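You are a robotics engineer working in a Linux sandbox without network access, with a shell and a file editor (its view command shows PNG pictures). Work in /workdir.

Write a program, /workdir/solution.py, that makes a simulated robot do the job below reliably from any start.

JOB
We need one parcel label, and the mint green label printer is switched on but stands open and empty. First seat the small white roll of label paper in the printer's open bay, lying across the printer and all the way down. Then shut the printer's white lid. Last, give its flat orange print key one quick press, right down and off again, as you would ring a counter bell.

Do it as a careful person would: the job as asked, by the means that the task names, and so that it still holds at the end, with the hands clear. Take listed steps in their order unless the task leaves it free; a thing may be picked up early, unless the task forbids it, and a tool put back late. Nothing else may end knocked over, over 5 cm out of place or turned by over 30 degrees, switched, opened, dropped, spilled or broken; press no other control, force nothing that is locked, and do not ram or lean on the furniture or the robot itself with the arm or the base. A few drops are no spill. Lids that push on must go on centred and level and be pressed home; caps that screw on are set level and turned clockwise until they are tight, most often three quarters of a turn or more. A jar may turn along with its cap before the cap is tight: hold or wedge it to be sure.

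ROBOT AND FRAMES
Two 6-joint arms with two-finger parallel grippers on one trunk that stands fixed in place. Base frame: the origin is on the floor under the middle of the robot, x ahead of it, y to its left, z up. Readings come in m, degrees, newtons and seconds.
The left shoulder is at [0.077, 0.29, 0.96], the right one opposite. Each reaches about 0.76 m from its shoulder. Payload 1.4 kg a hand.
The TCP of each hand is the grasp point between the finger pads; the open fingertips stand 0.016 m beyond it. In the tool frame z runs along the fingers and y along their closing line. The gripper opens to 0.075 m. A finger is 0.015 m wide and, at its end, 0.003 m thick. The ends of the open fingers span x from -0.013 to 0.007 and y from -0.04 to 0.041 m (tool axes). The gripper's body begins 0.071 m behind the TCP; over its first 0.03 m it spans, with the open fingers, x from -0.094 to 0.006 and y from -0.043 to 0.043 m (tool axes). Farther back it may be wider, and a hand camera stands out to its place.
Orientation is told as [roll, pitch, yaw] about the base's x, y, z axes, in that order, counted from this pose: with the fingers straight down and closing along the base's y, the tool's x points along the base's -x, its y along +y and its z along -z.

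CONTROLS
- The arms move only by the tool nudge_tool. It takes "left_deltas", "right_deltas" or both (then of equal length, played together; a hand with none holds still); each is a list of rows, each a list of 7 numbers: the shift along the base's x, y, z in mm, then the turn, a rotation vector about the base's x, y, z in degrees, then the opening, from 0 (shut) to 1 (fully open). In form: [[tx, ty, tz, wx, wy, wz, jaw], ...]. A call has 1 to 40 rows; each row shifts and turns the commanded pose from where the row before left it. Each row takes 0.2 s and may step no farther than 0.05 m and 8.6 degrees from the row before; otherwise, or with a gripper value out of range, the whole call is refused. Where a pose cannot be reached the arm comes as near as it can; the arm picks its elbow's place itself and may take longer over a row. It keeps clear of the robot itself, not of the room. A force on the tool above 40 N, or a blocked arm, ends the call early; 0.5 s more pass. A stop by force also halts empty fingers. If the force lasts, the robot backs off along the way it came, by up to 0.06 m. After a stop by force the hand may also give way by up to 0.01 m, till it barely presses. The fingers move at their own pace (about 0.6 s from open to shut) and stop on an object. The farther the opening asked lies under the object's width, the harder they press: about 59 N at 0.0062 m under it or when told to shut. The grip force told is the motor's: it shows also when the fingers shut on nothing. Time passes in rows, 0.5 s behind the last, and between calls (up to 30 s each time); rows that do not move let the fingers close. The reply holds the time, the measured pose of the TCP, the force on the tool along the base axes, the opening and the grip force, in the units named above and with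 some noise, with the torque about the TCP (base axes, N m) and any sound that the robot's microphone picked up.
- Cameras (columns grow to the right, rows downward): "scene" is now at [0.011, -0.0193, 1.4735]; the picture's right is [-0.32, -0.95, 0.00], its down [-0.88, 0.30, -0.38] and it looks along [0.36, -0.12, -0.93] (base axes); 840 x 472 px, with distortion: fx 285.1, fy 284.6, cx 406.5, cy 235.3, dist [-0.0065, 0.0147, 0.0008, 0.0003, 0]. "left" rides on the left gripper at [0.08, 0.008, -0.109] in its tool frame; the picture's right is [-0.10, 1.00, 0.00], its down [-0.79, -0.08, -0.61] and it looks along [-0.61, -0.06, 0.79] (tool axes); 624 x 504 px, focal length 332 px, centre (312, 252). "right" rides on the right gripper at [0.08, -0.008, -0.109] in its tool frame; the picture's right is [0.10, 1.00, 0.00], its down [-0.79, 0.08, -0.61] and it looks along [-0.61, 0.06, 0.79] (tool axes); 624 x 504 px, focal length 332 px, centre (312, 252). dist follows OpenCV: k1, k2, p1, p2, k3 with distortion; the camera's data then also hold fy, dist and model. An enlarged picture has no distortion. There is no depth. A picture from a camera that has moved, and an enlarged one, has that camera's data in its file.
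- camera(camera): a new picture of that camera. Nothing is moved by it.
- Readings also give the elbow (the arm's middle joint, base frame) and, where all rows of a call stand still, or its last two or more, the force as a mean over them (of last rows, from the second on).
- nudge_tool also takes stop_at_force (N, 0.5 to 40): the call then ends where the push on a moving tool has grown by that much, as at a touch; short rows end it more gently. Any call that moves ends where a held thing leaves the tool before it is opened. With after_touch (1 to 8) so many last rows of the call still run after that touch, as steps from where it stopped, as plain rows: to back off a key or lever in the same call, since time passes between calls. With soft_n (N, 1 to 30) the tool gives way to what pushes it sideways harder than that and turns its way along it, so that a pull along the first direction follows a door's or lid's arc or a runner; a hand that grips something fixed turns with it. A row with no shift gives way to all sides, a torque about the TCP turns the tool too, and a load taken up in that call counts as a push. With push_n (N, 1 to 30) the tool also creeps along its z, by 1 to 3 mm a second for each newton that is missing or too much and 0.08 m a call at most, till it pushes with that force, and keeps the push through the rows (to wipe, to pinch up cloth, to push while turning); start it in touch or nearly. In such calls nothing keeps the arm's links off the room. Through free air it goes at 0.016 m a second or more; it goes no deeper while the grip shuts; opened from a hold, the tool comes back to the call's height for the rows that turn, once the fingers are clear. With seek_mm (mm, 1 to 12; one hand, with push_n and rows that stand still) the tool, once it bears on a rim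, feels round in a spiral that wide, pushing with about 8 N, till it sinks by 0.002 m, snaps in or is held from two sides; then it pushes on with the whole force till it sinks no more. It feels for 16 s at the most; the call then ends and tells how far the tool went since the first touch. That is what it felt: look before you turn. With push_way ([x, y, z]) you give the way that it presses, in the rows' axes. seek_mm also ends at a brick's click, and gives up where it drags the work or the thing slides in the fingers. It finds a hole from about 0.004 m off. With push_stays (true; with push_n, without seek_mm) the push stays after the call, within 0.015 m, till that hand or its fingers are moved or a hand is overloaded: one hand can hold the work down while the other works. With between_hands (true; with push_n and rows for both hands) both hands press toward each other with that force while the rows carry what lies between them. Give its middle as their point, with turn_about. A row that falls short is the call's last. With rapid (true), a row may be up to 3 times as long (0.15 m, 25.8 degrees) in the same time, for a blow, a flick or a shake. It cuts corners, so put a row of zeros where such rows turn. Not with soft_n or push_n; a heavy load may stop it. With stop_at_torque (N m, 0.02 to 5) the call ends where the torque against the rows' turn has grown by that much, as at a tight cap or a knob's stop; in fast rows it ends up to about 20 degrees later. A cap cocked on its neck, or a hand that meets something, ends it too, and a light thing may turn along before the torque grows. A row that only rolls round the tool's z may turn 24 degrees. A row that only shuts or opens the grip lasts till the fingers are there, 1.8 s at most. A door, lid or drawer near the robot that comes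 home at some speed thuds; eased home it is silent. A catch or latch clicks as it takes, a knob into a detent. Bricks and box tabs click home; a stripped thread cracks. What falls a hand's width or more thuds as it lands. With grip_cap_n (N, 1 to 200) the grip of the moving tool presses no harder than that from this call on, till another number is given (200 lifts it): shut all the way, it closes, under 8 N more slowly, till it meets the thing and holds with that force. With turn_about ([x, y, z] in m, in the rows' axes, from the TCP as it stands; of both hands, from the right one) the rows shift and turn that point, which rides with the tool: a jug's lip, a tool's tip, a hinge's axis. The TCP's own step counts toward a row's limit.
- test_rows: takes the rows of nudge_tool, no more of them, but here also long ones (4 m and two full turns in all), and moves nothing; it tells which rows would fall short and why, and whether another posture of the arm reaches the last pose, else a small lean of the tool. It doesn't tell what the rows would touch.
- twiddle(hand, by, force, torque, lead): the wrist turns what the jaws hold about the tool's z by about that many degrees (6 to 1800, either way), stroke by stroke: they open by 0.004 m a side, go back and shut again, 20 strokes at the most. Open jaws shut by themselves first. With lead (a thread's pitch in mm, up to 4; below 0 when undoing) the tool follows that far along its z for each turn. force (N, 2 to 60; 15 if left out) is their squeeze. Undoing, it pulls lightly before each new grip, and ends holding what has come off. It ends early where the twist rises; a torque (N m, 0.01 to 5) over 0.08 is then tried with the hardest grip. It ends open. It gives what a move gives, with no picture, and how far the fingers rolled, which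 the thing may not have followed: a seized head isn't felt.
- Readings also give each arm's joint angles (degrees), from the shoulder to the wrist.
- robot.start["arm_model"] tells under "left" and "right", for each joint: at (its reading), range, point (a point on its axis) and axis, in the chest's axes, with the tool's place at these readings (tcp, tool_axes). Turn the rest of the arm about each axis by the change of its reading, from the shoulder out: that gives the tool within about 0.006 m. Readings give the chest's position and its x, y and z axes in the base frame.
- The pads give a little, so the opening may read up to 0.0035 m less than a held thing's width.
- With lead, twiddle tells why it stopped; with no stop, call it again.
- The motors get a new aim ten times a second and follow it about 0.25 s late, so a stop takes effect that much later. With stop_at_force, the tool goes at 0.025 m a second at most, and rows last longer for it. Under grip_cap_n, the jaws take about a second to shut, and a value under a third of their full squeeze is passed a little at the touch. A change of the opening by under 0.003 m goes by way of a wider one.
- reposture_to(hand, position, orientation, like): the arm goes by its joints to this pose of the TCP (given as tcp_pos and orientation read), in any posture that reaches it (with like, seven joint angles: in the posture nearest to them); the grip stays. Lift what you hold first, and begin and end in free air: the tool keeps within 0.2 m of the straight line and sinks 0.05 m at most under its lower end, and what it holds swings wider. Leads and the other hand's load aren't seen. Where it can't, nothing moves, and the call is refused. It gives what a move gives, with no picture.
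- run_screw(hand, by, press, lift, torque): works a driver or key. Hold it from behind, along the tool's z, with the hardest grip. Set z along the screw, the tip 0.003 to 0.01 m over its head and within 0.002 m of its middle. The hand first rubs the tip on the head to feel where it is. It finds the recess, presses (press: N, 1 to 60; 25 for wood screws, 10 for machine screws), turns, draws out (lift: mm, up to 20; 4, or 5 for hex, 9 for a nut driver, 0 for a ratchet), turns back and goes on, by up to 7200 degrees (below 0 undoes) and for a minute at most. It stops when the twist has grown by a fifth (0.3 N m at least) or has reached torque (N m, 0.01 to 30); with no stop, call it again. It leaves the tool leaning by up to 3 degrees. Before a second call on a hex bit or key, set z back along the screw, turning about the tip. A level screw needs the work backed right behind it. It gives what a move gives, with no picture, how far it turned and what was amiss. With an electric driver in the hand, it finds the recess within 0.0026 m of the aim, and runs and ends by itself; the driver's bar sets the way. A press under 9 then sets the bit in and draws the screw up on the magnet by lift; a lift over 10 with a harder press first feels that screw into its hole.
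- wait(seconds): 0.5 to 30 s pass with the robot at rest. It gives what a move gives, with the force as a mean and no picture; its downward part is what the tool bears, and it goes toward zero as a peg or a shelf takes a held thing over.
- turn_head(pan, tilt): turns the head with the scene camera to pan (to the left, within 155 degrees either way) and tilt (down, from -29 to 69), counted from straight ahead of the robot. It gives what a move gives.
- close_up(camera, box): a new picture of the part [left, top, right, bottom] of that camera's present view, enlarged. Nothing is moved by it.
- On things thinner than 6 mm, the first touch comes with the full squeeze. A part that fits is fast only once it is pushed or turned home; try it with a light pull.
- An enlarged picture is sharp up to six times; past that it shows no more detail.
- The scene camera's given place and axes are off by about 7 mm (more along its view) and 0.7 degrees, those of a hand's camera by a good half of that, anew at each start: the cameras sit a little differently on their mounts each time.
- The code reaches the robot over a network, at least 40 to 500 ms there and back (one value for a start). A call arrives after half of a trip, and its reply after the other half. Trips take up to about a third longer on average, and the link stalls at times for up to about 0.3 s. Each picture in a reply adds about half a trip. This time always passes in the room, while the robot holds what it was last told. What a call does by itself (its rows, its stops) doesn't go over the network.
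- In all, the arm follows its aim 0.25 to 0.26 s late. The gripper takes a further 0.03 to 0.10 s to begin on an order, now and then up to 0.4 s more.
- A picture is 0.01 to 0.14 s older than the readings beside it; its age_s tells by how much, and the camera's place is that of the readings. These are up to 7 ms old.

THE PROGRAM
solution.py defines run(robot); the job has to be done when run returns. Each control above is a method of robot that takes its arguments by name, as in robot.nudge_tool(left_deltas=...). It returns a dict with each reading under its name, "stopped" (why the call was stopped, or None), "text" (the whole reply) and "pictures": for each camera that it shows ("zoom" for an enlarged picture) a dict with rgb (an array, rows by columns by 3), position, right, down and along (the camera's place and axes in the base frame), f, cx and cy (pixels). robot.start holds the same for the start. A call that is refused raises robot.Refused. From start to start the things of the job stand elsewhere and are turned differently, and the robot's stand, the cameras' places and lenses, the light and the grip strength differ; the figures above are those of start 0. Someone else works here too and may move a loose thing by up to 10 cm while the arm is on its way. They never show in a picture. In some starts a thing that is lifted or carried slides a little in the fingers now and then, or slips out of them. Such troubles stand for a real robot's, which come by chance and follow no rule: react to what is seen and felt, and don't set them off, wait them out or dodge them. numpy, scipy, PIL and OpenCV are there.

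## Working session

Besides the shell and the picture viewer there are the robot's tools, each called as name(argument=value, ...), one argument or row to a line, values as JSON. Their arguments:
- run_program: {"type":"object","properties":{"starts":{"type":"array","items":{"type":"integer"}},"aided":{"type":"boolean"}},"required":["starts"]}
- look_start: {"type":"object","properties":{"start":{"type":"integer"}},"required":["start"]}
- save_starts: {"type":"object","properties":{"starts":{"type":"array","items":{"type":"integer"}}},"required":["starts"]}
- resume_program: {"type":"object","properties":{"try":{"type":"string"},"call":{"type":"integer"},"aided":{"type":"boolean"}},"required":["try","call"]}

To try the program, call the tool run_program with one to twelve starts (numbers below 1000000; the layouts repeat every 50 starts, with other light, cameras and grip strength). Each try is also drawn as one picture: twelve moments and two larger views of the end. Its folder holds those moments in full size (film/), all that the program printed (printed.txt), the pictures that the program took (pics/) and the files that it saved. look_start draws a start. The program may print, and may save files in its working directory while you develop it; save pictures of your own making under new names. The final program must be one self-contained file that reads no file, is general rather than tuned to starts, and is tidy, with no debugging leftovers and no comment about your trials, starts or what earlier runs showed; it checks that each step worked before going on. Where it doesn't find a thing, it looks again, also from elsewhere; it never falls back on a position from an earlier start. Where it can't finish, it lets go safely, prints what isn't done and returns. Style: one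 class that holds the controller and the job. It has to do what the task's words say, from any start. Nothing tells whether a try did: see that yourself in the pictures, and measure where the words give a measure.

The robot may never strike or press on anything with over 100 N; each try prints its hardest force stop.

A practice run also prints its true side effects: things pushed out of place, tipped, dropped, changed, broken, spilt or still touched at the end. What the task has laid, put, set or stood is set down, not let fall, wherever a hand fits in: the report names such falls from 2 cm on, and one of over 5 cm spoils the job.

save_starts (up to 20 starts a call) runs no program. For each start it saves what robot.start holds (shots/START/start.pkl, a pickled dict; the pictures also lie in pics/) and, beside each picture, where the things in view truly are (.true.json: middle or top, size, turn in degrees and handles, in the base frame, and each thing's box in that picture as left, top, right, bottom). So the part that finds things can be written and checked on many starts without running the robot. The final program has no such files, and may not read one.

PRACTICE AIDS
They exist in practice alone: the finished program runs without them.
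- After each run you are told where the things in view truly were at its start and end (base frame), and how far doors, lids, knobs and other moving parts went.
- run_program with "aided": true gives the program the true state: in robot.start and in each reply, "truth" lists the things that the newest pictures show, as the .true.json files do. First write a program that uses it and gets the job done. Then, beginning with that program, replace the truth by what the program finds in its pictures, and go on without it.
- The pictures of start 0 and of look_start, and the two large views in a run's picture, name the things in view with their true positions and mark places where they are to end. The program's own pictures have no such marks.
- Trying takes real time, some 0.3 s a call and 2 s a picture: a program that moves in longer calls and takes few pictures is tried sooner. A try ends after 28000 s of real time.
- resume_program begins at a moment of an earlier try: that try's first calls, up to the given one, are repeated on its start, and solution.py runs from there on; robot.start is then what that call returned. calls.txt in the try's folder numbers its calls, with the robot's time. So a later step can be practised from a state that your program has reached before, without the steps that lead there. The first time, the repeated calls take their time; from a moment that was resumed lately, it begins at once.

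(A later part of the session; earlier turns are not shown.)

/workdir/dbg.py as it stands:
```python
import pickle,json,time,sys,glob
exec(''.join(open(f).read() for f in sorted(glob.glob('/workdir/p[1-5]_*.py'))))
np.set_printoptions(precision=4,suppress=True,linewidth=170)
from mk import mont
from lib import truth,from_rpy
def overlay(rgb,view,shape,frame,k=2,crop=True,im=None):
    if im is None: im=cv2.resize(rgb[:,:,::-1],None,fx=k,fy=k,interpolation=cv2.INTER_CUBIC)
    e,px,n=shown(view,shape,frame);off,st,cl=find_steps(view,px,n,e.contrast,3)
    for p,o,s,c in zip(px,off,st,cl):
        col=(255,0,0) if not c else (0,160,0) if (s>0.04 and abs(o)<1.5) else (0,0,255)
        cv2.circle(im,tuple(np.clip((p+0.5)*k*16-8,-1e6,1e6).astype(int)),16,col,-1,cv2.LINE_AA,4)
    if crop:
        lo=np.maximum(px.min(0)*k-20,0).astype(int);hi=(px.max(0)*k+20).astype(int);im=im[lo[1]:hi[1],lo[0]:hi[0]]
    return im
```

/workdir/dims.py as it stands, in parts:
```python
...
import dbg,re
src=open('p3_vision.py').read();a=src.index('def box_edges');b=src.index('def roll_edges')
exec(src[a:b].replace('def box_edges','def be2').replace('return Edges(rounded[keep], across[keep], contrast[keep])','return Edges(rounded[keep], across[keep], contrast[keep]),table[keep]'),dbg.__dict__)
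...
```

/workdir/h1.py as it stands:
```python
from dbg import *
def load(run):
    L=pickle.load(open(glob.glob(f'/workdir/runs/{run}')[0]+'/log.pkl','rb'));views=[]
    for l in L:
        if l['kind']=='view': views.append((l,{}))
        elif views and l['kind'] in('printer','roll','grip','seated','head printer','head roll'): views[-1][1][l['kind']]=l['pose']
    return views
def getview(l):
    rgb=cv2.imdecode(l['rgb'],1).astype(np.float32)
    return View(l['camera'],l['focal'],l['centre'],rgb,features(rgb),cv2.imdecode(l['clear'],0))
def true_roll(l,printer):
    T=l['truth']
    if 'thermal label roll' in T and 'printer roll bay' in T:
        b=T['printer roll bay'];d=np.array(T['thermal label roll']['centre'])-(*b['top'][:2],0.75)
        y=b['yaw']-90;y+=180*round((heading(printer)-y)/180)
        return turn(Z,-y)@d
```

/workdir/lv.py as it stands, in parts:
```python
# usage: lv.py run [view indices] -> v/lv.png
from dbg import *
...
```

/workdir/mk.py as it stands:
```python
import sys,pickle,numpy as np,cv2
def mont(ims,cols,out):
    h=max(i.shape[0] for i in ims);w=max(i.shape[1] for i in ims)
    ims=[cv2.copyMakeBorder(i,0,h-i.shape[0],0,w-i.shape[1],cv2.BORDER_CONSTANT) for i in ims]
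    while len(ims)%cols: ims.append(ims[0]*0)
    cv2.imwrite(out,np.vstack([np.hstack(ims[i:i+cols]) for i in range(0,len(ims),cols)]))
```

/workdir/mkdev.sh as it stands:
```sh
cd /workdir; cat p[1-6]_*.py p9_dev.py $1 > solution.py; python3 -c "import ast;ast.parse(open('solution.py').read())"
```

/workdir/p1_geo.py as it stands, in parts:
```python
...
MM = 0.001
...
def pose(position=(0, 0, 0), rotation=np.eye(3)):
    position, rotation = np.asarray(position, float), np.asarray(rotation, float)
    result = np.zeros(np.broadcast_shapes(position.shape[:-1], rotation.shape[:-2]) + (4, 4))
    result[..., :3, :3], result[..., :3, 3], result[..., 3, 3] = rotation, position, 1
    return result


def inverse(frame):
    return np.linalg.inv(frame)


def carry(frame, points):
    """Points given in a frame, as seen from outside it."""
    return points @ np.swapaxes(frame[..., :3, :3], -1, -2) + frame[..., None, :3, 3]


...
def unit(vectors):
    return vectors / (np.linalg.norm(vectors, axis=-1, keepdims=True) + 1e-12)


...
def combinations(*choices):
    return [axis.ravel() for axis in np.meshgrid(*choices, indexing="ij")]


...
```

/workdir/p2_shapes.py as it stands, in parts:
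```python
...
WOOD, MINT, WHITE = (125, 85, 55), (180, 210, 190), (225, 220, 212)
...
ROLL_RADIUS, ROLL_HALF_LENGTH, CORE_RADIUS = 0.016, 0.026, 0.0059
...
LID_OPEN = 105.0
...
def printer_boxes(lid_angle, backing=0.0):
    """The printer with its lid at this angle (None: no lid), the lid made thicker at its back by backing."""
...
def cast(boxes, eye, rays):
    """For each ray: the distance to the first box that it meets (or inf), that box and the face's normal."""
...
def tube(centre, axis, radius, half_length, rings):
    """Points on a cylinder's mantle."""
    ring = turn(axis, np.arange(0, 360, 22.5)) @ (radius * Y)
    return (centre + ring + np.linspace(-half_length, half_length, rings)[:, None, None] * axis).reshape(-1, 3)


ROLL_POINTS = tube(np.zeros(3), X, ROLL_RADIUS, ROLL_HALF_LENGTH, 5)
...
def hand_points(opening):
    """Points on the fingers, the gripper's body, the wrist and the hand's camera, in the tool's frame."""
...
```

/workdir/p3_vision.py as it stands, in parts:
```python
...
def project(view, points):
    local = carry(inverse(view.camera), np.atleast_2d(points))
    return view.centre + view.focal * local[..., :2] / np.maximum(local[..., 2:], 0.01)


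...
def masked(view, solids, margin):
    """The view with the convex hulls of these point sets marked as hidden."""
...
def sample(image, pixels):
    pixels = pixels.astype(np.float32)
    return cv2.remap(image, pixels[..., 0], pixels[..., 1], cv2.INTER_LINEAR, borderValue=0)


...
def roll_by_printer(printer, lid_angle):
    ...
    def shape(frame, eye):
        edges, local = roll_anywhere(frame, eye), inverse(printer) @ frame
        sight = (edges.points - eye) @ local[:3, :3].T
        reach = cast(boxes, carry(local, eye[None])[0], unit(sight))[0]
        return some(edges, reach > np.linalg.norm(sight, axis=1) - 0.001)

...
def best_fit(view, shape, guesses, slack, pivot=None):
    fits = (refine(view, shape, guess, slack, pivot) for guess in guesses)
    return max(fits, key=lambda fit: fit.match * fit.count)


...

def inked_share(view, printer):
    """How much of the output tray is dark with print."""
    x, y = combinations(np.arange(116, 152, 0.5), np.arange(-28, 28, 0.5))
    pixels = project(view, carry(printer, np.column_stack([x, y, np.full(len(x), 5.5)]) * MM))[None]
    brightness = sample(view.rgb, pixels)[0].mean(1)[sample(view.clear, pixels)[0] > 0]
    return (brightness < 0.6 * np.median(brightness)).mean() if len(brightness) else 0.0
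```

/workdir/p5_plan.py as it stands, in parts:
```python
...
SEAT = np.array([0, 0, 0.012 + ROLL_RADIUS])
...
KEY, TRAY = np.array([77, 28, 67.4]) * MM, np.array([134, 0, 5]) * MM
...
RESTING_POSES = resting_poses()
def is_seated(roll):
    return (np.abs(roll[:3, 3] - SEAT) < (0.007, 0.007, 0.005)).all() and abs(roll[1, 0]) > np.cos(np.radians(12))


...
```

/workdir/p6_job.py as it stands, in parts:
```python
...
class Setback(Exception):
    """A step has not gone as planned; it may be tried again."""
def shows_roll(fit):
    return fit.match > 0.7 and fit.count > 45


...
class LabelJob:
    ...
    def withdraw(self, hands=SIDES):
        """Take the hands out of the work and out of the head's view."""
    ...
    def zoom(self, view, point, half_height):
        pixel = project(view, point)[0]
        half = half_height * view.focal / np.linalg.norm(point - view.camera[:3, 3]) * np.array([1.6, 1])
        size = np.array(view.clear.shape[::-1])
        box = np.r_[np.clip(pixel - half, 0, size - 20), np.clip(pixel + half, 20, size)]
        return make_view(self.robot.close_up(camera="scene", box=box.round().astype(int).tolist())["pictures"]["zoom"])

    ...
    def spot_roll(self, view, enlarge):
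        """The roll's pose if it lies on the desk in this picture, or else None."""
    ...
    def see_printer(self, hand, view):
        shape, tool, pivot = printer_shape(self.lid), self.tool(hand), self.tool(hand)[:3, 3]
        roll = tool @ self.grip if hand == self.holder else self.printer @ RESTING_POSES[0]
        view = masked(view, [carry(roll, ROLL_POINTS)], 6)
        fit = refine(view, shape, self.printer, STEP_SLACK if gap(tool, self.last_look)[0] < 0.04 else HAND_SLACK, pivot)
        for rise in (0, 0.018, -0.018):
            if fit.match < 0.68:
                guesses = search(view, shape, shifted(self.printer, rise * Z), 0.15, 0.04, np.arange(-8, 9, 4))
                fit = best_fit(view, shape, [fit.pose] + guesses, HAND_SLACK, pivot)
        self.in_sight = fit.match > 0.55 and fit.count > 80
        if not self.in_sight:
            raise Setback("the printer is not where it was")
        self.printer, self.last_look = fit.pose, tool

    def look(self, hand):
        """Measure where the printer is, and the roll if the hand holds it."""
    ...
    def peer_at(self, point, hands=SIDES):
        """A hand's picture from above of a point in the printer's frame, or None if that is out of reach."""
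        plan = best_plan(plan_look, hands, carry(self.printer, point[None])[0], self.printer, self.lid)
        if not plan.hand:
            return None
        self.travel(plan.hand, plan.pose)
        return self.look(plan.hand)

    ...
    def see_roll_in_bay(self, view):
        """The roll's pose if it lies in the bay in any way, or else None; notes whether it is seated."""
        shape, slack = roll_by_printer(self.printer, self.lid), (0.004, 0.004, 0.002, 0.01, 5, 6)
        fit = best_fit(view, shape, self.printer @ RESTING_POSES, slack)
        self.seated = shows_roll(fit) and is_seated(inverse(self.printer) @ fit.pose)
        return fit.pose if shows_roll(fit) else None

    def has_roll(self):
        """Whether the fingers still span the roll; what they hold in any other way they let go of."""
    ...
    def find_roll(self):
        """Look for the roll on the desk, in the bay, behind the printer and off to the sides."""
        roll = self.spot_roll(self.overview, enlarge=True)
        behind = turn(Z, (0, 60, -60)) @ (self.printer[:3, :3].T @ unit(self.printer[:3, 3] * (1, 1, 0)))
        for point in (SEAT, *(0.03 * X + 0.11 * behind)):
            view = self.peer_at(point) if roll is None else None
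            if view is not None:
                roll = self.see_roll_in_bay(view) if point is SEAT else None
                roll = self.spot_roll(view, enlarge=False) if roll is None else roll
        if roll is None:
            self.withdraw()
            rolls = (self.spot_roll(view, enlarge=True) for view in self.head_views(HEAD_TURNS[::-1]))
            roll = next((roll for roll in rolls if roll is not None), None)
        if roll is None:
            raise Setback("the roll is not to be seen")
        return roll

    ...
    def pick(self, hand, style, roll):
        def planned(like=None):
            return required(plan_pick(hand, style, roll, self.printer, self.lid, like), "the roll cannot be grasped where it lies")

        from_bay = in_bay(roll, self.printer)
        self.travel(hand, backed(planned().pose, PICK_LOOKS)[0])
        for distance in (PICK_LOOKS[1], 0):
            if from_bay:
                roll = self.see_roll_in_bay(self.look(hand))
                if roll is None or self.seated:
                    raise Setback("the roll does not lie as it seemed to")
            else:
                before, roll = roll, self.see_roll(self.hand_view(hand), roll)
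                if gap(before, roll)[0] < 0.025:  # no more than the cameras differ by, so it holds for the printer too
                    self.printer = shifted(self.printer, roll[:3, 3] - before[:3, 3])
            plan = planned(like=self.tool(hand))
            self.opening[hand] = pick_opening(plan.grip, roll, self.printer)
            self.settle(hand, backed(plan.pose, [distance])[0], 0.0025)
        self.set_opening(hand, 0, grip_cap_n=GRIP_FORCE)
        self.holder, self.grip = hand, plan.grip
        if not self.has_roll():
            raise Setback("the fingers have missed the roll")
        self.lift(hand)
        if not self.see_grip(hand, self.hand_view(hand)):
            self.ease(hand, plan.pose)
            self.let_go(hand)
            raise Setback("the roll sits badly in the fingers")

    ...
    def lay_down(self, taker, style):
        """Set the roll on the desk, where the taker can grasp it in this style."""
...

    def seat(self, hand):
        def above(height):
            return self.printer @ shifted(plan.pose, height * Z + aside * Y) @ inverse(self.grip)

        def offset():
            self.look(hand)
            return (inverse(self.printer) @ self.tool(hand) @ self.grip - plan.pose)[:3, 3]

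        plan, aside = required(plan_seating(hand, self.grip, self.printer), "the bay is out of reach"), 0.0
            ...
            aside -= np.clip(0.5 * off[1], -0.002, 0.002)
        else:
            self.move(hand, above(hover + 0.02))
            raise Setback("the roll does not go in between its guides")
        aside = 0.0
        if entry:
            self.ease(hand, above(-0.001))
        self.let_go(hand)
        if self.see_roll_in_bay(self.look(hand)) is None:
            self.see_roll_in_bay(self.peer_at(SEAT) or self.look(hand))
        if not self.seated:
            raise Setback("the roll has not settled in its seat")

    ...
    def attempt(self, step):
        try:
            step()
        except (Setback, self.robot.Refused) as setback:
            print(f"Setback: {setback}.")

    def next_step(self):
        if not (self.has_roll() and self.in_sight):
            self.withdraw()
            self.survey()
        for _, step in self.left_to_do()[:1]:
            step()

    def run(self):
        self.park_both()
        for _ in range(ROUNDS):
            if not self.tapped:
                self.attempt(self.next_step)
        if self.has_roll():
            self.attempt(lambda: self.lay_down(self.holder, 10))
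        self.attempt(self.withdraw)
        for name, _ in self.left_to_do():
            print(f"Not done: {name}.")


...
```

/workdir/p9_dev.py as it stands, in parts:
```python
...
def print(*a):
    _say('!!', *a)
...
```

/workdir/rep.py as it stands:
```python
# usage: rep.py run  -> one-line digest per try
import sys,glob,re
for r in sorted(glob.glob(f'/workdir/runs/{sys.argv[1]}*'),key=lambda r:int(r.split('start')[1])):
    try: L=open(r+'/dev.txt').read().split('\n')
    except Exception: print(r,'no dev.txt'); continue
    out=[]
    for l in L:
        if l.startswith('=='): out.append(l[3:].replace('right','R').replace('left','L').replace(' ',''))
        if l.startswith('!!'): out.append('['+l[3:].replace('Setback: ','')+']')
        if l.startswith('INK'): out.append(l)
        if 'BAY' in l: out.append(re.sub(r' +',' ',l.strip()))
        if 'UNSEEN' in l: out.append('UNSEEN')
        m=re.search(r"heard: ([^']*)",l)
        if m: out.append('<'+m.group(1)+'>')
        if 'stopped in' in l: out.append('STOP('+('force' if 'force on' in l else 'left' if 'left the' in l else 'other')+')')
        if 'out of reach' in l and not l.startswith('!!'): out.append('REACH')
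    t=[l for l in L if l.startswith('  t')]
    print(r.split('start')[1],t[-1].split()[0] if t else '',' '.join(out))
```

```bash
cd /workdir && python3 - <<'EOF'
s=open('p3_vision.py').read()
s=s.replace('''def inked_share(view, printer):''','''def is_white(view, printer, lid, roll):
    """Whether a roll at this pose in the bay shows as white, where the empty printer would show as mint."""
    boxes, eye = printer_boxes(lid), (inverse(printer) @ view.camera)[:3, 3]

    def hue(points, colour, unhidden):
        reach, box, _ = cast(boxes, eye, unit(points - eye))
        pixels = project(view, carry(printer, points))[None]
        chosen = (boxes.colours[box] == colour).all(1) & np.isfinite(reach) & (sample(view.clear, pixels)[0] > 0)
        chosen &= reach > unhidden * np.linalg.norm(points - eye, axis=1)
        return np.median(sample(view.features, pixels)[0, chosen, 1]) if chosen.any() else np.nan

    core = carry(inverse(printer) @ roll, tube(np.zeros(3), X, 0.7 * ROLL_RADIUS, 0.8 * ROLL_HALF_LENGTH, 9))
    around = np.column_stack(combinations(np.arange(-60, 160, 3), np.arange(-50, 51, 3), [30])) * MM
    return not hue(core, MINT, True) > hue(around, WHITE, False) + 0.11


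def inked_share(view, printer):''')
open('p3_vision.py','w').write(s)

s=open('p6_job.py').read()
s=s.replace('''        self.seated = shows_roll(fit) and is_seated(inverse(self.printer) @ fit.pose)
        return fit.pose if shows_roll(fit) else None
''','''        there = fit.match > 0.7 and fit.count > 32 and is_white(view, self.printer, self.lid, fit.pose)
        self.seated = there and is_seated(inverse(self.printer) @ fit.pose)
        return fit.pose if there else None
''')
s=s.replace('''        if self.see_roll_in_bay(self.look(hand)) is None:
            self.see_roll_in_bay(self.peer_at(SEAT) or self.look(hand))
        if not self.seated:
            raise Setback("the roll has not settled in its seat")''','''        self.see_roll_in_bay(self.look(hand))''')
s=s.replace('''        roll = self.spot_roll(self.overview, enlarge=True)
        behind =''','''        roll = self.spot_roll(self.overview, enlarge=True)
        if roll is None:
            roll = self.see_roll_in_bay(self.zoom(self.overview, carry(self.printer, SEAT[None])[0], 0.15))
        behind =''')
s=s.replace('''        if not (self.has_roll() and self.in_sight):
            self.withdraw()''','''        if not self.in_sight:
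            self.attempt(self.put_aside)
        if not (self.has_roll() and self.in_sight):
            self.withdraw()''')
s=s.replace('''        if self.has_roll():
            self.attempt(lambda: self.lay_down(self.holder, 10))
''','''        self.attempt(self.put_aside)
''')
s=s.replace('''    def seat(self, hand):''','''    def put_aside(self):
        if self.has_roll():
            self.lay_down(self.holder, 10)

    def seat(self, hand):''')
open('p6_job.py','w').write(s)
EOF
cat > h9.py <<'EOF'
from dbg import *
from h1 import load,getview
from collections import Counter
C=Counter()
for run in sorted(glob.glob('runs/02[678]*')):
    n=0
    for l,fs in load(run[5:]):
        P=fs.get('printer',fs.get('head printer'))
        if P is None or l['lid']<90 or 'thermal label roll' not in l['truth']: continue
        d=(inverse(P)@pose(l['truth']['thermal label roll']['centre']))[:3,3]
        inside=np.linalg.norm(d[:2])<0.045 and d[2]<0.06
        if l['grip'] is not None and d[2]<0.075: continue
        if inside and abs(d[0])>0.015:
            n+=1
            if n>3: continue
        view=getview(l)
        if l['grip'] is not None: view=masked(view,[carry(l['tool']@l['grip'],ROLL_POINTS)],6)
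        fit=best_fit(view,roll_by_printer(P,LID_OPEN),P@RESTING_POSES[:(31 if inside else 11)],(0.004,0.004,0.002,0.01,5,6))
        e=fit.match>0.7 and fit.count>32; w=is_white(view,P,LID_OPEN,fit.pose)
        C[(l['hand']=='zoom',bool(inside),bool(e),bool(w))]+=1
        if inside!=(e and w): print(run,l['hand'],inside,'%.2f/%d'%(fit.match,fit.count),w)
for k in sorted(C): print('head' if k[0] else 'hand','inside',k[1],'edges',k[2],'white',k[3],C[k])
EOF
time python3 h9.py
```

```text
runs/026_start3 left True 0.69/78 True
runs/027_start37 right True 0.67/49 True
runs/028_start33 right True 0.52/11 True
runs/028_start37 right True 0.68/47 True
runs/028_start9 right True 0.36/9 True
hand inside False edges False white False 42
hand inside False edges False white True 13
hand inside False edges True white False 2
hand inside True edges False white True 5
hand inside True edges True white True 44
head inside False edges False white False 52
head inside False edges False white True 2
head inside False edges True white False 29
head inside True edges True white True 46
real	2m31.228s
user	2m21.746s
sys	0m1.113s
```

```bash
cd /workdir && sh mkdev.sh && python3 -c "import solution"
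```

```text
(no output)
```

run_program(
  starts=[9,24,33,37,6,7,12,14],
  aided=true,
)

```text
start 9: the program ran to its end; ended at 129 s after 66 calls; force stops 0; side effects: none; picture: runs/029_start9/film.png
truly, at the start (base frame, m): thermal label roll middle [0.486, -0.279, 0.766], turned 141.0 degrees; printer roll lid middle [0.721, 0.023, 0.846], turned to 105.0 degrees (shut 0.0, open 105.0); print key middle [0.598, -0.028, 0.813], slid to -0.0 (shut 0.0, open 0.002); printer power switch middle [0.605, 0.014, 0.813], slid to 0.012 (shut 0.0, open 0.012); label printer middle [0.611, 0.003, 0.779], turned -80.0 degrees
truly, at the end (base frame, m): thermal label roll middle [0.671, 0.014, 0.778], turned 100.0 degrees; printer roll lid middle [0.67, 0.014, 0.802], turned to -0.0 degrees (shut 0.0, open 105.0); print key middle [0.598, -0.028, 0.814], slid to -0.0 (shut 0.0, open 0.002)
truly, parts that move: printer roll lid turns from 0 (shut) to 105 (open) degrees: 105 at the start, -0 to 105 on the way, -0 at the end; print key slides from 0 (shut) to 2 (open) mm: -0 at the start, -0 to -0 on the way, -0 at the end; printer power switch slides from 0 (shut) to 12 (open) mm: 12 at the start, 12 to 12 on the way, 12 at the end

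start 24: the program ran to its end; ended at 116 s after 63 calls; force stops 0; side effects: none; picture: runs/029_start24/film.png
truly, at the start (base frame, m): thermal label roll middle [0.532, -0.196, 0.766], turned 12.0 degrees; printer roll bay top [0.604, -0.046, 0.762], turned -74.0 degrees; printer roll lid middle [0.655, -0.032, 0.846], turned to 105.0 degrees (shut 0.0, open 105.0); print key middle [0.537, -0.094, 0.813], slid to -0.0 (shut 0.0, open 0.002); printer power switch middle [0.541, -0.052, 0.813], slid to 0.012 (shut 0.0, open 0.012); label printer middle [0.548, -0.062, 0.779], turned -74.0 degrees
truly, at the end (base frame, m): thermal label roll middle [0.604, -0.048, 0.778], turned 106.0 degrees; printer roll bay top [0.604, -0.047, 0.762], turned -74.0 degrees; printer roll lid middle [0.605, -0.046, 0.802], turned to -0.0 degrees (shut 0.0, open 105.0); print key middle [0.538, -0.095, 0.814], slid to -0.0 (shut 0.0, open 0.002)
truly, parts that move: printer roll lid turns from 0 (shut) to 105 (open) degrees: 105 at the start, -0 to 105 on the way, -0 at the end; print key slides from 0 (shut) to 2 (open) mm: -0 at the start, -0 to -0 on the way, -0 at the end; printer power switch slides from 0 (shut) to 12 (open) mm: 12 at the start, 12 to 12 on the way, 12 at the end

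start 33: the program ran to its end; ended at 184 s after 85 calls; force stops 0; side effects: none; picture: runs/029_start33/film.png
truly, at the start (base frame, m): thermal label roll middle [0.45, -0.079, 0.766], turned 74.0 degrees; printer roll bay top [0.697, -0.01, 0.762], turned -71.0 degrees; printer roll lid middle [0.747, 0.008, 0.846], turned to 105.0 degrees (shut 0.0, open 105.0); print key middle [0.634, -0.061, 0.813], slid to -0.0 (shut 0.0, open 0.002); printer power switch middle [0.635, -0.019, 0.813], slid to 0.012 (shut 0.0, open 0.012); label printer middle [0.642, -0.029, 0.779], turned -71.0 degrees
truly, at the end (base frame, m): thermal label roll middle [0.697, -0.01, 0.778], turned 109.0 degrees; printer roll bay top [0.697, -0.01, 0.762], turned -71.0 degrees; printer roll lid middle [0.699, -0.009, 0.802], turned to -0.0 degrees (shut 0.0, open 105.0); print key middle [0.634, -0.061, 0.814], slid to -0.0 (shut 0.0, open 0.002)
truly, parts that move: printer roll lid turns from 0 (shut) to 105 (open) degrees: 105 at the start, -0 to 105 on the way, -0 at the end; print key slides from 0 (shut) to 2 (open) mm: -0 at the start, -0 to -0 on the way, -0 at the end; printer power switch slides from 0 (shut) to 12 (open) mm: 12 at the start, 12 to 12 on the way, 12 at the end; wax warmer switch slides from 0 (shut) to 12 (open) mm: 0 at the start, 0 to 0 on the way, 0 at the end

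start 37: the program ran to its end; ended at 211 s after 115 calls; force stops 0; side effects: none; picture: runs/029_start37/film.png
truly, at the start (base frame, m): thermal label roll middle [0.492, -0.242, 0.766], turned -92.0 degrees; printer roll bay top [0.611, 0.097, 0.762], turned -131.0 degrees; printer roll lid middle [0.652, 0.063, 0.846], turned to 105.0 degrees (shut 0.0, open 105.0); print key middle [0.535, 0.126, 0.813], slid to -0.0 (shut 0.0, open 0.002); printer power switch middle [0.572, 0.146, 0.813], slid to 0.012 (shut 0.0, open 0.012); label printer middle [0.567, 0.135, 0.779], turned -131.0 degrees
truly, at the end (base frame, m): printer roll bay top [0.611, 0.097, 0.762], turned -131.0 degrees; printer roll lid middle [0.612, 0.096, 0.802], turned to -0.0 degrees (shut 0.0, open 105.0); print key middle [0.535, 0.126, 0.814], slid to -0.0 (shut 0.0, open 0.002)
truly, parts that move: printer roll lid turns from 0 (shut) to 105 (open) degrees: 105 at the start, -0 to 105 on the way, -0 at the end; print key slides from 0 (shut) to 2 (open) mm: -0 at the start, -0 to 1.5 on the way, -0 at the end; printer power switch slides from 0 (shut) to 12 (open) mm: 12 at the start, 12 to 12 on the way, 12 at the end; wax warmer switch slides from 0 (shut) to 12 (open) mm: 0 at the start, 0 to 0 on the way, 0 at the end

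start 6: the program ran to its end; ended at 130 s after 69 calls; force stops 0; side effects: none; picture: runs/029_start6/film.png
truly, at the start (base frame, m): thermal label roll middle [0.38, -0.166, 0.766], turned 90.0 degrees; printer roll bay top [0.525, 0.128, 0.762], turned 11.0 degrees; printer roll lid middle [0.515, 0.18, 0.846], turned to 105.0 degrees (shut 0.0, open 105.0); print key middle [0.567, 0.058, 0.813], slid to -0.0 (shut 0.0, open 0.002); printer power switch middle [0.525, 0.065, 0.813], slid to 0.012 (shut 0.0, open 0.012); label printer middle [0.536, 0.071, 0.779], turned 11.0 degrees; index card middle [0.69, 0.29, 0.751], turned -87.0 degrees
truly, at the end (base frame, m): printer roll bay top [0.525, 0.128, 0.762], turned 11.0 degrees; printer roll lid middle [0.525, 0.13, 0.802], turned to -0.0 degrees (shut 0.0, open 105.0); print key middle [0.567, 0.058, 0.814], slid to -0.0 (shut 0.0, open 0.002)
truly, parts that move: printer roll lid turns from 0 (shut) to 105 (open) degrees: 105 at the start, -0 to 105 on the way, -0 at the end; print key slides from 0 (shut) to 2 (open) mm: -0 at the start, -0 to -0 on the way, -0 at the end; printer power switch slides from 0 (shut) to 12 (open) mm: 12 at the start, 12 to 12 on the way, 12 at the end

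start 7: the program ran to its end; ended at 144 s after 66 calls; force stops 0; side effects: none; picture: runs/029_start7/film.png
truly, at the start (base frame, m): thermal label roll middle [0.482, -0.315, 0.766], turned -159.0 degrees; printer roll bay top [0.499, 0.018, 0.762], turned 34.0 degrees; printer roll lid middle [0.47, 0.063, 0.846], turned to 105.0 degrees (shut 0.0, open 105.0); print key middle [0.565, -0.03, 0.813], slid to -0.0 (shut 0.0, open 0.002); printer power switch middle [0.524, -0.04, 0.813], slid to 0.012 (shut 0.0, open 0.012); label printer middle [0.532, -0.03, 0.779], turned 34.0 degrees
truly, at the end (base frame, m): thermal label roll middle [0.499, 0.019, 0.778], turned -146.0 degrees; printer roll bay top [0.499, 0.018, 0.762], turned 34.0 degrees; printer roll lid middle [0.498, 0.02, 0.802], turned to -0.0 degrees (shut 0.0, open 105.0); print key middle [0.565, -0.03, 0.814], slid to -0.0 (shut 0.0, open 0.002)
truly, parts that move: printer roll lid turns from 0 (shut) to 105 (open) degrees: 105 at the start, -0 to 105 on the way, -0 at the end; print key slides from 0 (shut) to 2 (open) mm: -0 at the start, -0 to -0 on the way, -0 at the end; printer power switch slides from 0 (shut) to 12 (open) mm: 12 at the start, 12 to 12 on the way, 12 at the end

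start 12: the program ran to its end; ended at 138 s after 61 calls; force stops 0; side effects: none; picture: runs/029_start12/film.png
truly, at the start (base frame, m): thermal label roll middle [0.523, -0.33, 0.766], turned 10.0 degrees; printer roll bay top [0.478, -0.09, 0.762], turned -158.0 degrees; printer roll lid middle [0.498, -0.139, 0.846], turned to 105.0 degrees (shut 0.0, open 105.0); print key middle [0.423, -0.029, 0.813], slid to -0.0 (shut 0.0, open 0.002); printer power switch middle [0.466, -0.028, 0.813], slid to 0.012 (shut 0.0, open 0.012); label printer middle [0.456, -0.036, 0.779], turned -158.0 degrees
truly, at the end (base frame, m): printer roll bay top [0.478, -0.09, 0.762], turned -158.0 degrees; printer roll lid middle [0.479, -0.091, 0.802], turned to -0.0 degrees (shut 0.0, open 105.0); print key middle [0.423, -0.029, 0.814], slid to -0.0 (shut 0.0, open 0.002)
truly, parts that move: printer roll lid turns from 0 (shut) to 105 (open) degrees: 105 at the start, -0 to 105 on the way, -0 at the end; print key slides from 0 (shut) to 2 (open) mm: -0 at the start, -0 to -0 on the way, -0 at the end; printer power switch slides from 0 (shut) to 12 (open) mm: 12 at the start, 12 to 12 on the way, 12 at the end

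start 14: the program ran to its end; ended at 160 s after 65 calls; force stops 0; side effects: none; picture: runs/029_start14/film.png
truly, at the start (base frame, m): thermal label roll middle [0.554, -0.279, 0.766], turned -70.0 degrees; printer roll bay top [0.47, 0.047, 0.762], turned -165.0 degrees; printer roll lid middle [0.484, -0.004, 0.846], turned to 105.0 degrees (shut 0.0, open 105.0); print key middle [0.423, 0.114, 0.813], slid to -0.0 (shut 0.0, open 0.002); printer power switch middle [0.466, 0.11, 0.813], slid to 0.012 (shut 0.0, open 0.012); label printer middle [0.455, 0.104, 0.779], turned -165.0 degrees
truly, at the end (base frame, m): thermal label roll middle [0.473, 0.046, 0.778], turned 15.0 degrees; printer roll bay top [0.47, 0.047, 0.762], turned -165.0 degrees; printer roll lid middle [0.471, 0.046, 0.802], turned to -0.0 degrees (shut 0.0, open 105.0); print key middle [0.423, 0.114, 0.814], slid to -0.0 (shut 0.0, open 0.002); printer power switch middle [0.466, 0.11, 0.813], slid to 0.012 (shut 0.0, open 0.012); label printer middle [0.455, 0.103, 0.779], turned -165.0 degrees
truly, parts that move: printer roll lid turns from 0 (shut) to 105 (open) degrees: 105 at the start, -0 to 105 on the way, -0 at the end; print key slides from 0 (shut) to 2 (open) mm: -0 at the start, -0 to -0 on the way, -0 at the end; printer power switch slides from 0 (shut) to 12 (open) mm: 12 at the start, 12 to 12 on the way, 12 at the end
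```

```bash
cd /workdir && python3 rep.py 029 | cut -c1-700; sed -n '/== tap_key/,$p' runs/029_start37/dev.txt | cut -c1-200
```

```text
6 t130.0 pickL25 seatL BAY [-2.4 0.5 28.2] [0.4 0.1] True true [-2.9 0.6 28. ] shut_lid <click> tap_key <click> peer_at INK 0.025
7 t144.3 pickR25 seatR BAY [-1.4 -0.5 28.3] [ 0.1 -0.4] True true [-0.8 0.6 28. ] shut_lid <click> tap_key <click> peer_at INK 0.0689
9 t128.9 pickRends seatR UNSEEN UNSEEN BAY [-2.7 -0.1 28.6] [0.3 0.4] True shut_lid <click> tap_key <click> peer_at INK 0.0828
12 t137.3 pickR5 seatR BAY [-1.7 1.4 28.3] [-0. -1.2] True true [-1.1 2.6 28. ] shut_lid <click> tap_key <click> peer_at INK 0.0832
14 t159.5 pickR25 seatR BAY [-2.4 -2.4 28.3] [0.4 0. ] True true [-1.7 -2.6 28. ] shut_lid <click> tap_key <click> peer_at INK 0.0534
24 t116.4 pickRends seatR UNSEEN BAY [ 0. 1. 28.] [1.6 1. ] True true [ 0.3 1. 28. ] shut_lid <click> tap_key <click> peer_at INK 0.1662
33 t183.9 pickRends [the roll is not where it was.] pickRends seatR UNSEEN UNSEEN BAY [-0.1 0.1 28. ] [-0.4 -0.6] True shut_lid shut_lid <click> tap_key <click> peer_at INK 0.1843
37 t211.0 pickR10 [the roll is not where it was.] pickR15 lay_downLends pickLends seatL UNSEEN BAY [-1.4 -0. 28.5] [0.3 0.1] True true [-0.8 -0.7 28. ] shut_lid <click> tap_key [the print key has not clicked.] tap_key <click> peer_at INK 0.0491
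== tap_key
  t156.6 l n19 d [ 272 -296 -129] Fz 0.5 op 0.0747 e 94   miss [-4.6  0.6  1.6]
view 29 left 0.96 <0.91/268> printer [615.1  87.5 759.8] y139.0 [-2.1 -1.2] tip [101.4  11.4 106.4]
  t160.4 l n1 d [0 0 0] Fz -0.1 op 0.0 e 94  
  t161.6 l n3 d [  8 -24   4] Fz -0.3 op 0.0 e 88   miss [1.6 0.7 1.7]
view 30 left 0.96 printer [614.7  86.1 759.3] y138.9 [-2.1 -1.1] tip [ 76.8  20.4 111.4]
  t162.9 l n2 d [ -3  -2 -25] Fz 2.4 op 0.0 e 88   miss [ 0.4 -1.5 -1.6]
  t163.7 l n1 d [  1   4 -11] Fz 1.5 op 0.0 e 89   miss [0.9 1.5 0.5]
view 31 left 0.96 printer [614.5  89.1 758.8] y139.3 [-2.1 -1.1] tip [75.3 22.9 82.4]
  t164.8 l n1 d [ 0  0 -5] Fz 3.9 op 0.0 e 90  
  t165.6 l n1 d [ 0  0 -5] Fz 0.0 op 0.0 e 91  
  t167.5 l n6 d [ 0  0 25] Fz -2.0 op 0.0 e 90  
  t168.7 l n3 d [ 1 -3 27] Fz -0.6 op 0.0 e 89   miss [-0.6 -0.  -1.3]
!! Setback: the print key has not clicked.
  t173.3 l n20 d [-280  321  115] Fz 0.0 op 0.0 e 100   miss [ 0.1 -0.3  0.8]
  t174.7 l n1 d [0 0 0] Fz 0.4 op 0.0749 e 100  
view 32 head 
view 33 zoom  <0.79/386> head printer [605.4 114.1 751. ] y140.2 [0. 0.] lid 0.0
== tap_key
  t186.8 l n19 d [ 273 -297 -126] Fz 0.7 op 0.0749 e 93   miss [-0.5 -0.2  1.2]
view 34 left 0.98 <0.92/270> printer [615.2  87.9 760.5] y139.0 [-2.1 -1.1] tip [ 97.7   9.8 105. ]
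  t190.7 l n1 d [0 0 0] Fz 0.2 op 0.0 e 93  
  t191.9 l n3 d [  6 -23   5] Fz 0.1 op 0.0 e 87   miss [3.2 0.4 1.5]
view 35 left 0.98 printer [614.9  86.4 760. ] y139.0 [-2.1 -1. ] tip [ 75.6  19.4 111.2]
  t193.2 l n2 d [ -4  -3 -25] Fz 2.3 op 0.0 e 89   miss [-0.7 -0.2 -1.3]
  t193.9 l n1 d [  2   3 -11] Fz 2.0 op 0.0 e 91   miss [-2.   2.3 -2.3]
view 36 left 0.98 printer [613.9  88.1 759.4] y139.2 [-2.1 -1. ] tip [78.4 22.9 79.7]
  t195.0 l n1 d [ 0  0 -5] Fz 1.2 op 0.0 e 91  
  t195.8 l n1 d [ 0  0 -3] Fz 1.6 op 0.0 e 91  
  t197.5 l n6 d [ 0  0 23] Fz -3.9 op 0.0 e 90  ['heard: click']
  t198.7 l n3 d [ 2 -4 28] Fz -2.2 op 0.0 e 88   miss [-0.2 -0.2 -3. ]
== peer_at
  t205.9 l n32 d [-24  90 -20] Fz 0.4 op 0.0 e 80   miss [ 0.2 -2.9  2.7]
view 37 left 0.98 printer [614.5  95.8 751.9] y138.9 [-0.9 -2.3] tip [146.9 -10.5 102.6]
INK 0.0491
  t209.8 l n15 d [-256  234  134] Fz 0.8 op 0.0 e 99   miss [1.3 0.6 3.2]
  t211.0 l n1 d [0 0 0] Fz 1.9 op 0.075 e 99  
```

```bash
cd /workdir && ls runs/029_start37 runs/029_start37/film; grep -n "" runs/029_start37/calls.txt | sed -n '84,96p' | cut -c1-400; python3 - <<'EOF'
from dbg import *
np.set_printoptions(precision=1,suppress=True,linewidth=170)
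L=pickle.load(open('runs/029_start37/log.pkl','rb'))
P=None
for l in L:
    if l['kind']=='printer': P=l['pose']
    if l['kind']=='move' and (162<l['reading']['time_s']<169 or 193<l['reading']['time_s']<199):
        r=l['reading'];pts=carry(inverse(P)@l['tool'],hand_points(0));low=pts[pts[:,2].argmin()]
        aims=[(carry(inverse(P)@p,hand_points(0))[:,2].min()-KEY[2])*1e3 for p in l['poses']]
        print(r['time_s'],'low',(low-KEY)*1e3,'aims',np.array(aims),'F',r['left_ft_force'],r['left_joint angles'],[x for x in r['text'].split('\n') if 'heard' in x])
EOF
```

```text
runs/029_start37:
calls.txt
dev.txt
film
film.png
log.pkl
pics
printed.txt
solution.py

runs/029_start37/film:
00_0s.png
01_19s.png
02_34s.png
03_52s.png
04_66s.png
05_86s.png
06_98s.png
07_122s.png
08_146s.png
09_166s.png
10_187s.png
11_211s.png
84:84 156.6 s camera
85:85 160.4 s nudge_tool
86:86 161.6 s nudge_tool
87:87 161.7 s camera
88:88 162.9 s nudge_tool
89:89 163.7 s nudge_tool
90:90 163.7 s camera
91:91 164.8 s nudge_tool
92:92 165.6 s nudge_tool
93:93 167.5 s nudge_tool
94:94 168.7 s nudge_tool
95:95 173.3 s nudge_tool
96:96 174.7 s nudge_tool
162.9 low [ 0.2  1.7 21.7] aims [24.6 15.6] F [3.3, -2.2, 2.4] [32.3, 39.0, 0.0, 88.5, 32.0, 109.2, -94.2] []
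163.7 low [ 1.7 -0.9 11.8] aims [4.1] F [-0.1, -0.8, 1.5] [32.0, 40.0, 0.0, 89.3, 30.4, 109.2, -94.3] []
164.8 low [-0.1  0.8  7.7] aims [-0.1] F [-1.1, -0.6, 3.9] [32.0, 40.5, 0.0, 89.7, 29.6, 109.2, -94.3] []
165.6 low [-0.5  0.6  0.4] aims [-5.1] F [4.4, -4.3, 0.0] [32.0, 41.0, 0.0, 90.7, 27.5, 109.2, -94.4] []
167.5 low [8.2 1.1 6. ] aims [ -6.  -12.9 -23.9 -36.5  -0.5  19.4] F [-4.1, 2.6, -2.0] [31.9, 40.0, 0.0, 90.5, 30.6, 109.4, -94.5] []
168.7 low [ 1.8  1.2 38.1] aims [24.1 35.3 46.5] F [2.6, -2.1, -0.6] [32.1, 36.8, 0.0, 88.6, 33.8, 109.3, -94.2] []
193.2 low [ 1.8  1.4 22. ] aims [24.8 15.9] F [-0.1, 0.5, 2.3] [32.3, 38.5, 0.0, 89.2, 31.6, 109.3, -94.3] []
193.9 low [4.5 0.4 9.1] aims [4.] F [-3.9, 2.8, 2.0] [32.1, 39.5, 0.0, 90.8, 29.2, 109.3, -94.2] []
195.0 low [1.9 1.1 5.3] aims [-1.6] F [2.8, -1.8, 1.2] [32.1, 40.1, 0.0, 90.9, 28.4, 109.3, -94.3] []
195.8 low [1.9 0.5 2.4] aims [-4.4] F [-1.3, 0.4, 1.6] [32.1, 40.5, 0.0, 90.9, 28.2, 109.3, -94.3] []
197.5 low [10.8  0.7  7.6] aims [ -7.3 -14.1 -25.1 -37.6  -1.8  18.2] F [2.6, -3.2, -3.9] [32.0, 39.7, 0.0, 90.2, 31.9, 109.4, -94.2] ['heard: click']
198.7 low [ 1.6  1.1 36.3] aims [25.2 35.8 46.5] F [-0.4, 1.1, -2.2] [32.2, 37.1, 0.0, 88.1, 34.4, 109.2, -94.2] []
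```

```bash
cd /workdir && python3 - <<'EOF'
from dbg import *
from h1 import load,getview
V=load('029_start37');W=load('028_start37')
ims=[]
for v,i in ((V,28),(V,33),(V,31),(V,36),(V,37),(W,len(W)-1)):
    im=getview(v[i][0]).rgb.astype(np.uint8)[:,:,::-1].copy();im=cv2.resize(im,(500,int(500*im.shape[0]/im.shape[1])));cv2.putText(im,str(i),(5,20),0,0.7,(0,255,255),2);ims.append(im)
mont(ims,3,'v/lv.png')
EOF
```

```text
(no output)
```

View /workdir/v/lv.png

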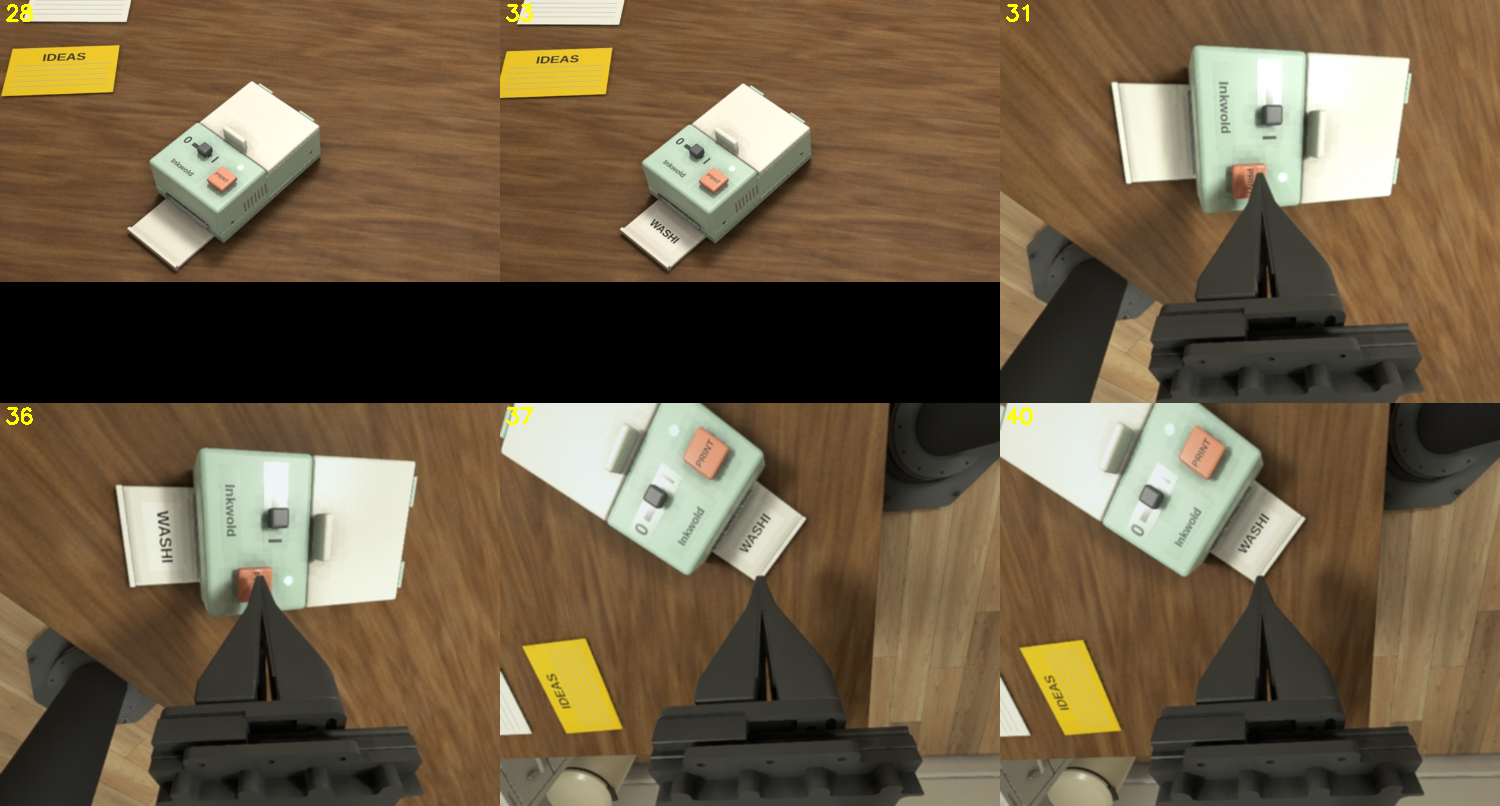

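```bash
cd /workdir && python3 - <<'EOF'
from dbg import *
from h1 import load,getview
np.set_printoptions(precision=1,suppress=True,linewidth=170)
ims=[]
for run in sorted(glob.glob('runs/02[6789]*')):
    L=pickle.load(open(run+'/log.pkl','rb'));P=None;hs=[];lv=None
    for l in L:
        if l['kind']=='view': lv=l
        if l['kind']=='printer': P=l['pose'];pv=lv
        if l['kind']=='move' and P is not None and lv['lid']<4:
            h=(carry(inverse(P)@l['tool'],hand_points(0))[:,2].min()-KEY[2])*1e3
            if len(l['poses'])==6 and hs and hs[-1]<8: print(run[5:],np.array(hs[-4:]),'click' in l['reading']['text'],end=' | ')
            hs.append(h)
    if pv['lid']<4:
        v=getview(pv);x,y=np.meshgrid(np.arange(100,165,0.4),np.arange(-40,40,0.4))
        px=project(v,carry(P,np.column_stack([x.ravel(),y.ravel(),np.full(x.size,5.5)])*MM)).reshape(*x.shape,2)
        im=(sample(v.rgb,px)*(0.5+0.5*sample(v.clear,px)[...,None])).astype(np.uint8)[::-1,:,::-1].copy();cv2.putText(im,run[6:8]+'/'+run.split('start')[1]+' %.3f'%inked_share(v,P),(2,12),0,0.4,(0,0,255),1);ims.append(im)
mont(ims,9,'v/lv.png')
EOF
```

```text
026_start0 [23.   9.4  5.4  3. ] True | 026_start13 [25.8  8.6  7.5  2.1] True | 026_start2 [12.2 11.7  4.9  3.5] True | Traceback (most recent call last):
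  File "<stdin>", line 16, in <module>
  File "<string>", line 42, in carry
TypeError: 'NoneType' object is not subscriptable
```

View /workdir/v/lv.png

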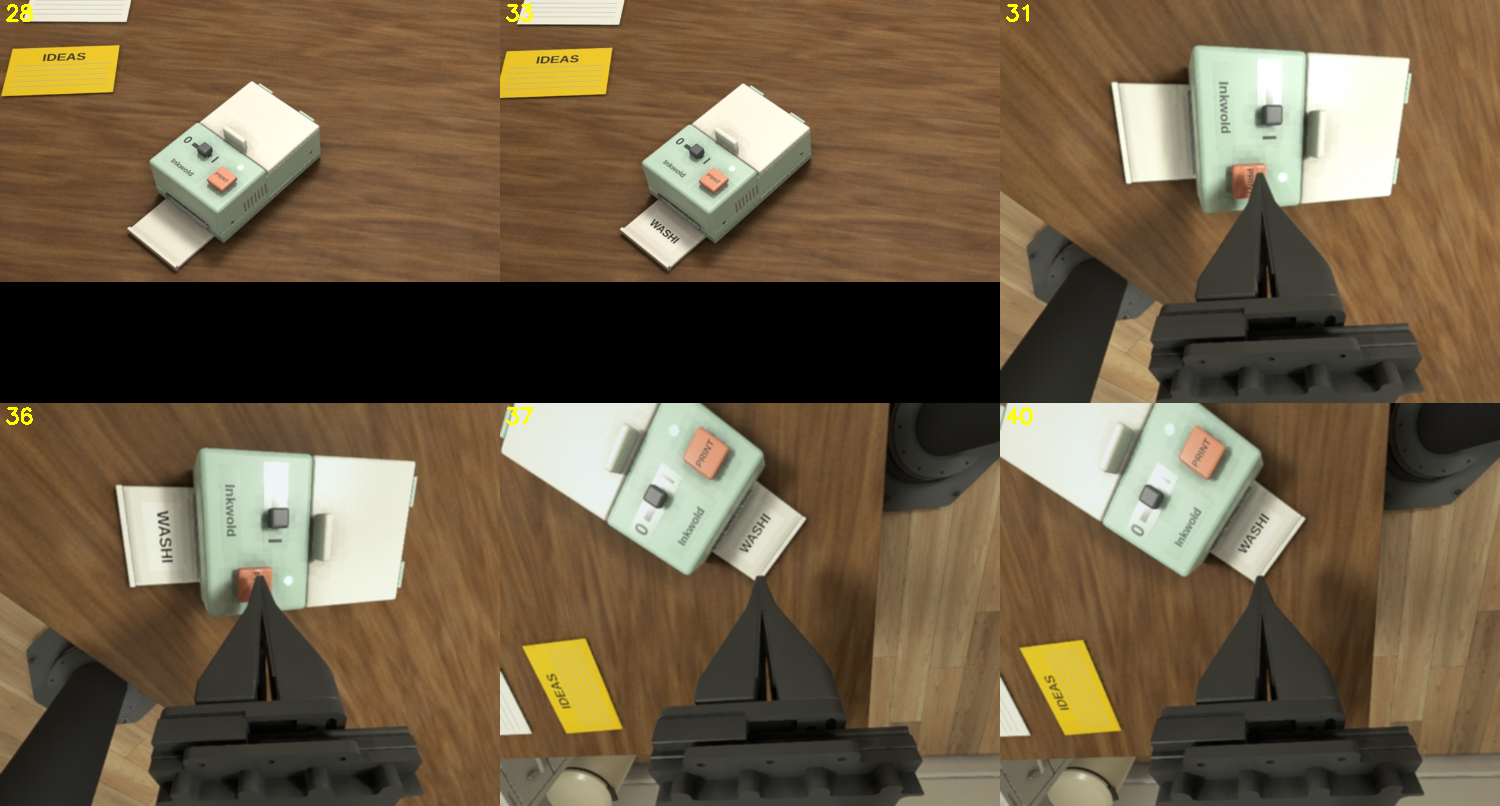

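```bash
cd /workdir && cat > h10.py <<'EOF'
from dbg import *
from h1 import load,getview
np.set_printoptions(precision=1,suppress=True,linewidth=170)
ims=[]
for run in sorted(glob.glob(sys.argv[1])):
    L=pickle.load(open(run+'/log.pkl','rb'));P=None;hs=[];lv=None
    for l in L:
        if l['kind']=='view': lv=l
        if l['kind']=='printer': P=l['pose'];pv=lv
        if l['kind']=='move' and P is not None and lv['lid']<4:
            h=(carry(inverse(P)@l['tool'],hand_points(0))[:,2].min()-KEY[2])*1e3
            if len(l['poses']) in(6,7) and hs and hs[-1]<9: print(run[6:8]+'/'+run.split('start')[1],np.array(hs[-3:]),'' if 'click' in l['reading']['text'] else 'NO CLICK',end=' | ')
            hs.append(h)
    if P is not None and pv['lid']<4:
        v=getview(pv);x,y=np.meshgrid(np.arange(100,165,0.4),np.arange(-40,40,0.4))
        px=project(v,carry(P,np.column_stack([x.ravel(),y.ravel(),np.full(x.size,5.5)])*MM)).reshape(*x.shape,2)
        im=(sample(v.rgb,px)*(0.5+0.5*sample(v.clear,px)[...,None])).astype(np.uint8)[::-1,:,::-1].copy();cv2.putText(im,run[6:8]+'/'+run.split('start')[1]+' %.3f'%inked_share(v,P),(2,12),0,0.4,(0,0,255),1);ims.append(im)
mont(ims,9,'v/lv.png')
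EOF
python3 h10.py 'runs/02[6789]*'
```

```text
26/0 [9.4 5.4 3. ]  | 26/13 [8.6 7.5 2.1]  | 26/2 [11.7  4.9  3.5]  | 26/3 [9.4 4.7 2. ]  | 26/5 [12.7  7.4  3.9]  | 27/11 [10.9  7.5  0. ]  | 27/15 [24.2 11.3  3.6]  | 27/22 [12.9  7.3  2.4]  | 27/25 [11.5  6.3  2.8]  | 27/26 [10.   4.6  2. ]  | 27/28 [21.9 11.2  1.4]  | 27/30 [10.2  6.1  2. ]  | 27/31 [12.   7.6  2.3]  | 27/37 [11.8  6.4  2. ]  | 28/24 [9.1 6.7 2.9]  | 28/33 [10.9  6.7  3.3]  | 28/37 [12.   7.3  2.2]  | 28/9 [10.4  5.5  3.4]  | 29/12 [9.  4.  2.5]  | 29/14 [9.6 5.1 3. ]  | 29/24 [11.1  6.6  2.7]  | 29/33 [10.6  8.3  3.2]  | 29/37 [11.8  7.7  0.4] NO CLICK | 29/37 [9.1 5.3 2.4]  | 29/6 [11.   5.9  2.9]  | 29/7 [12.4  6.7  3. ]  | 29/9 [10.1  4.6  3.7]  | 
```

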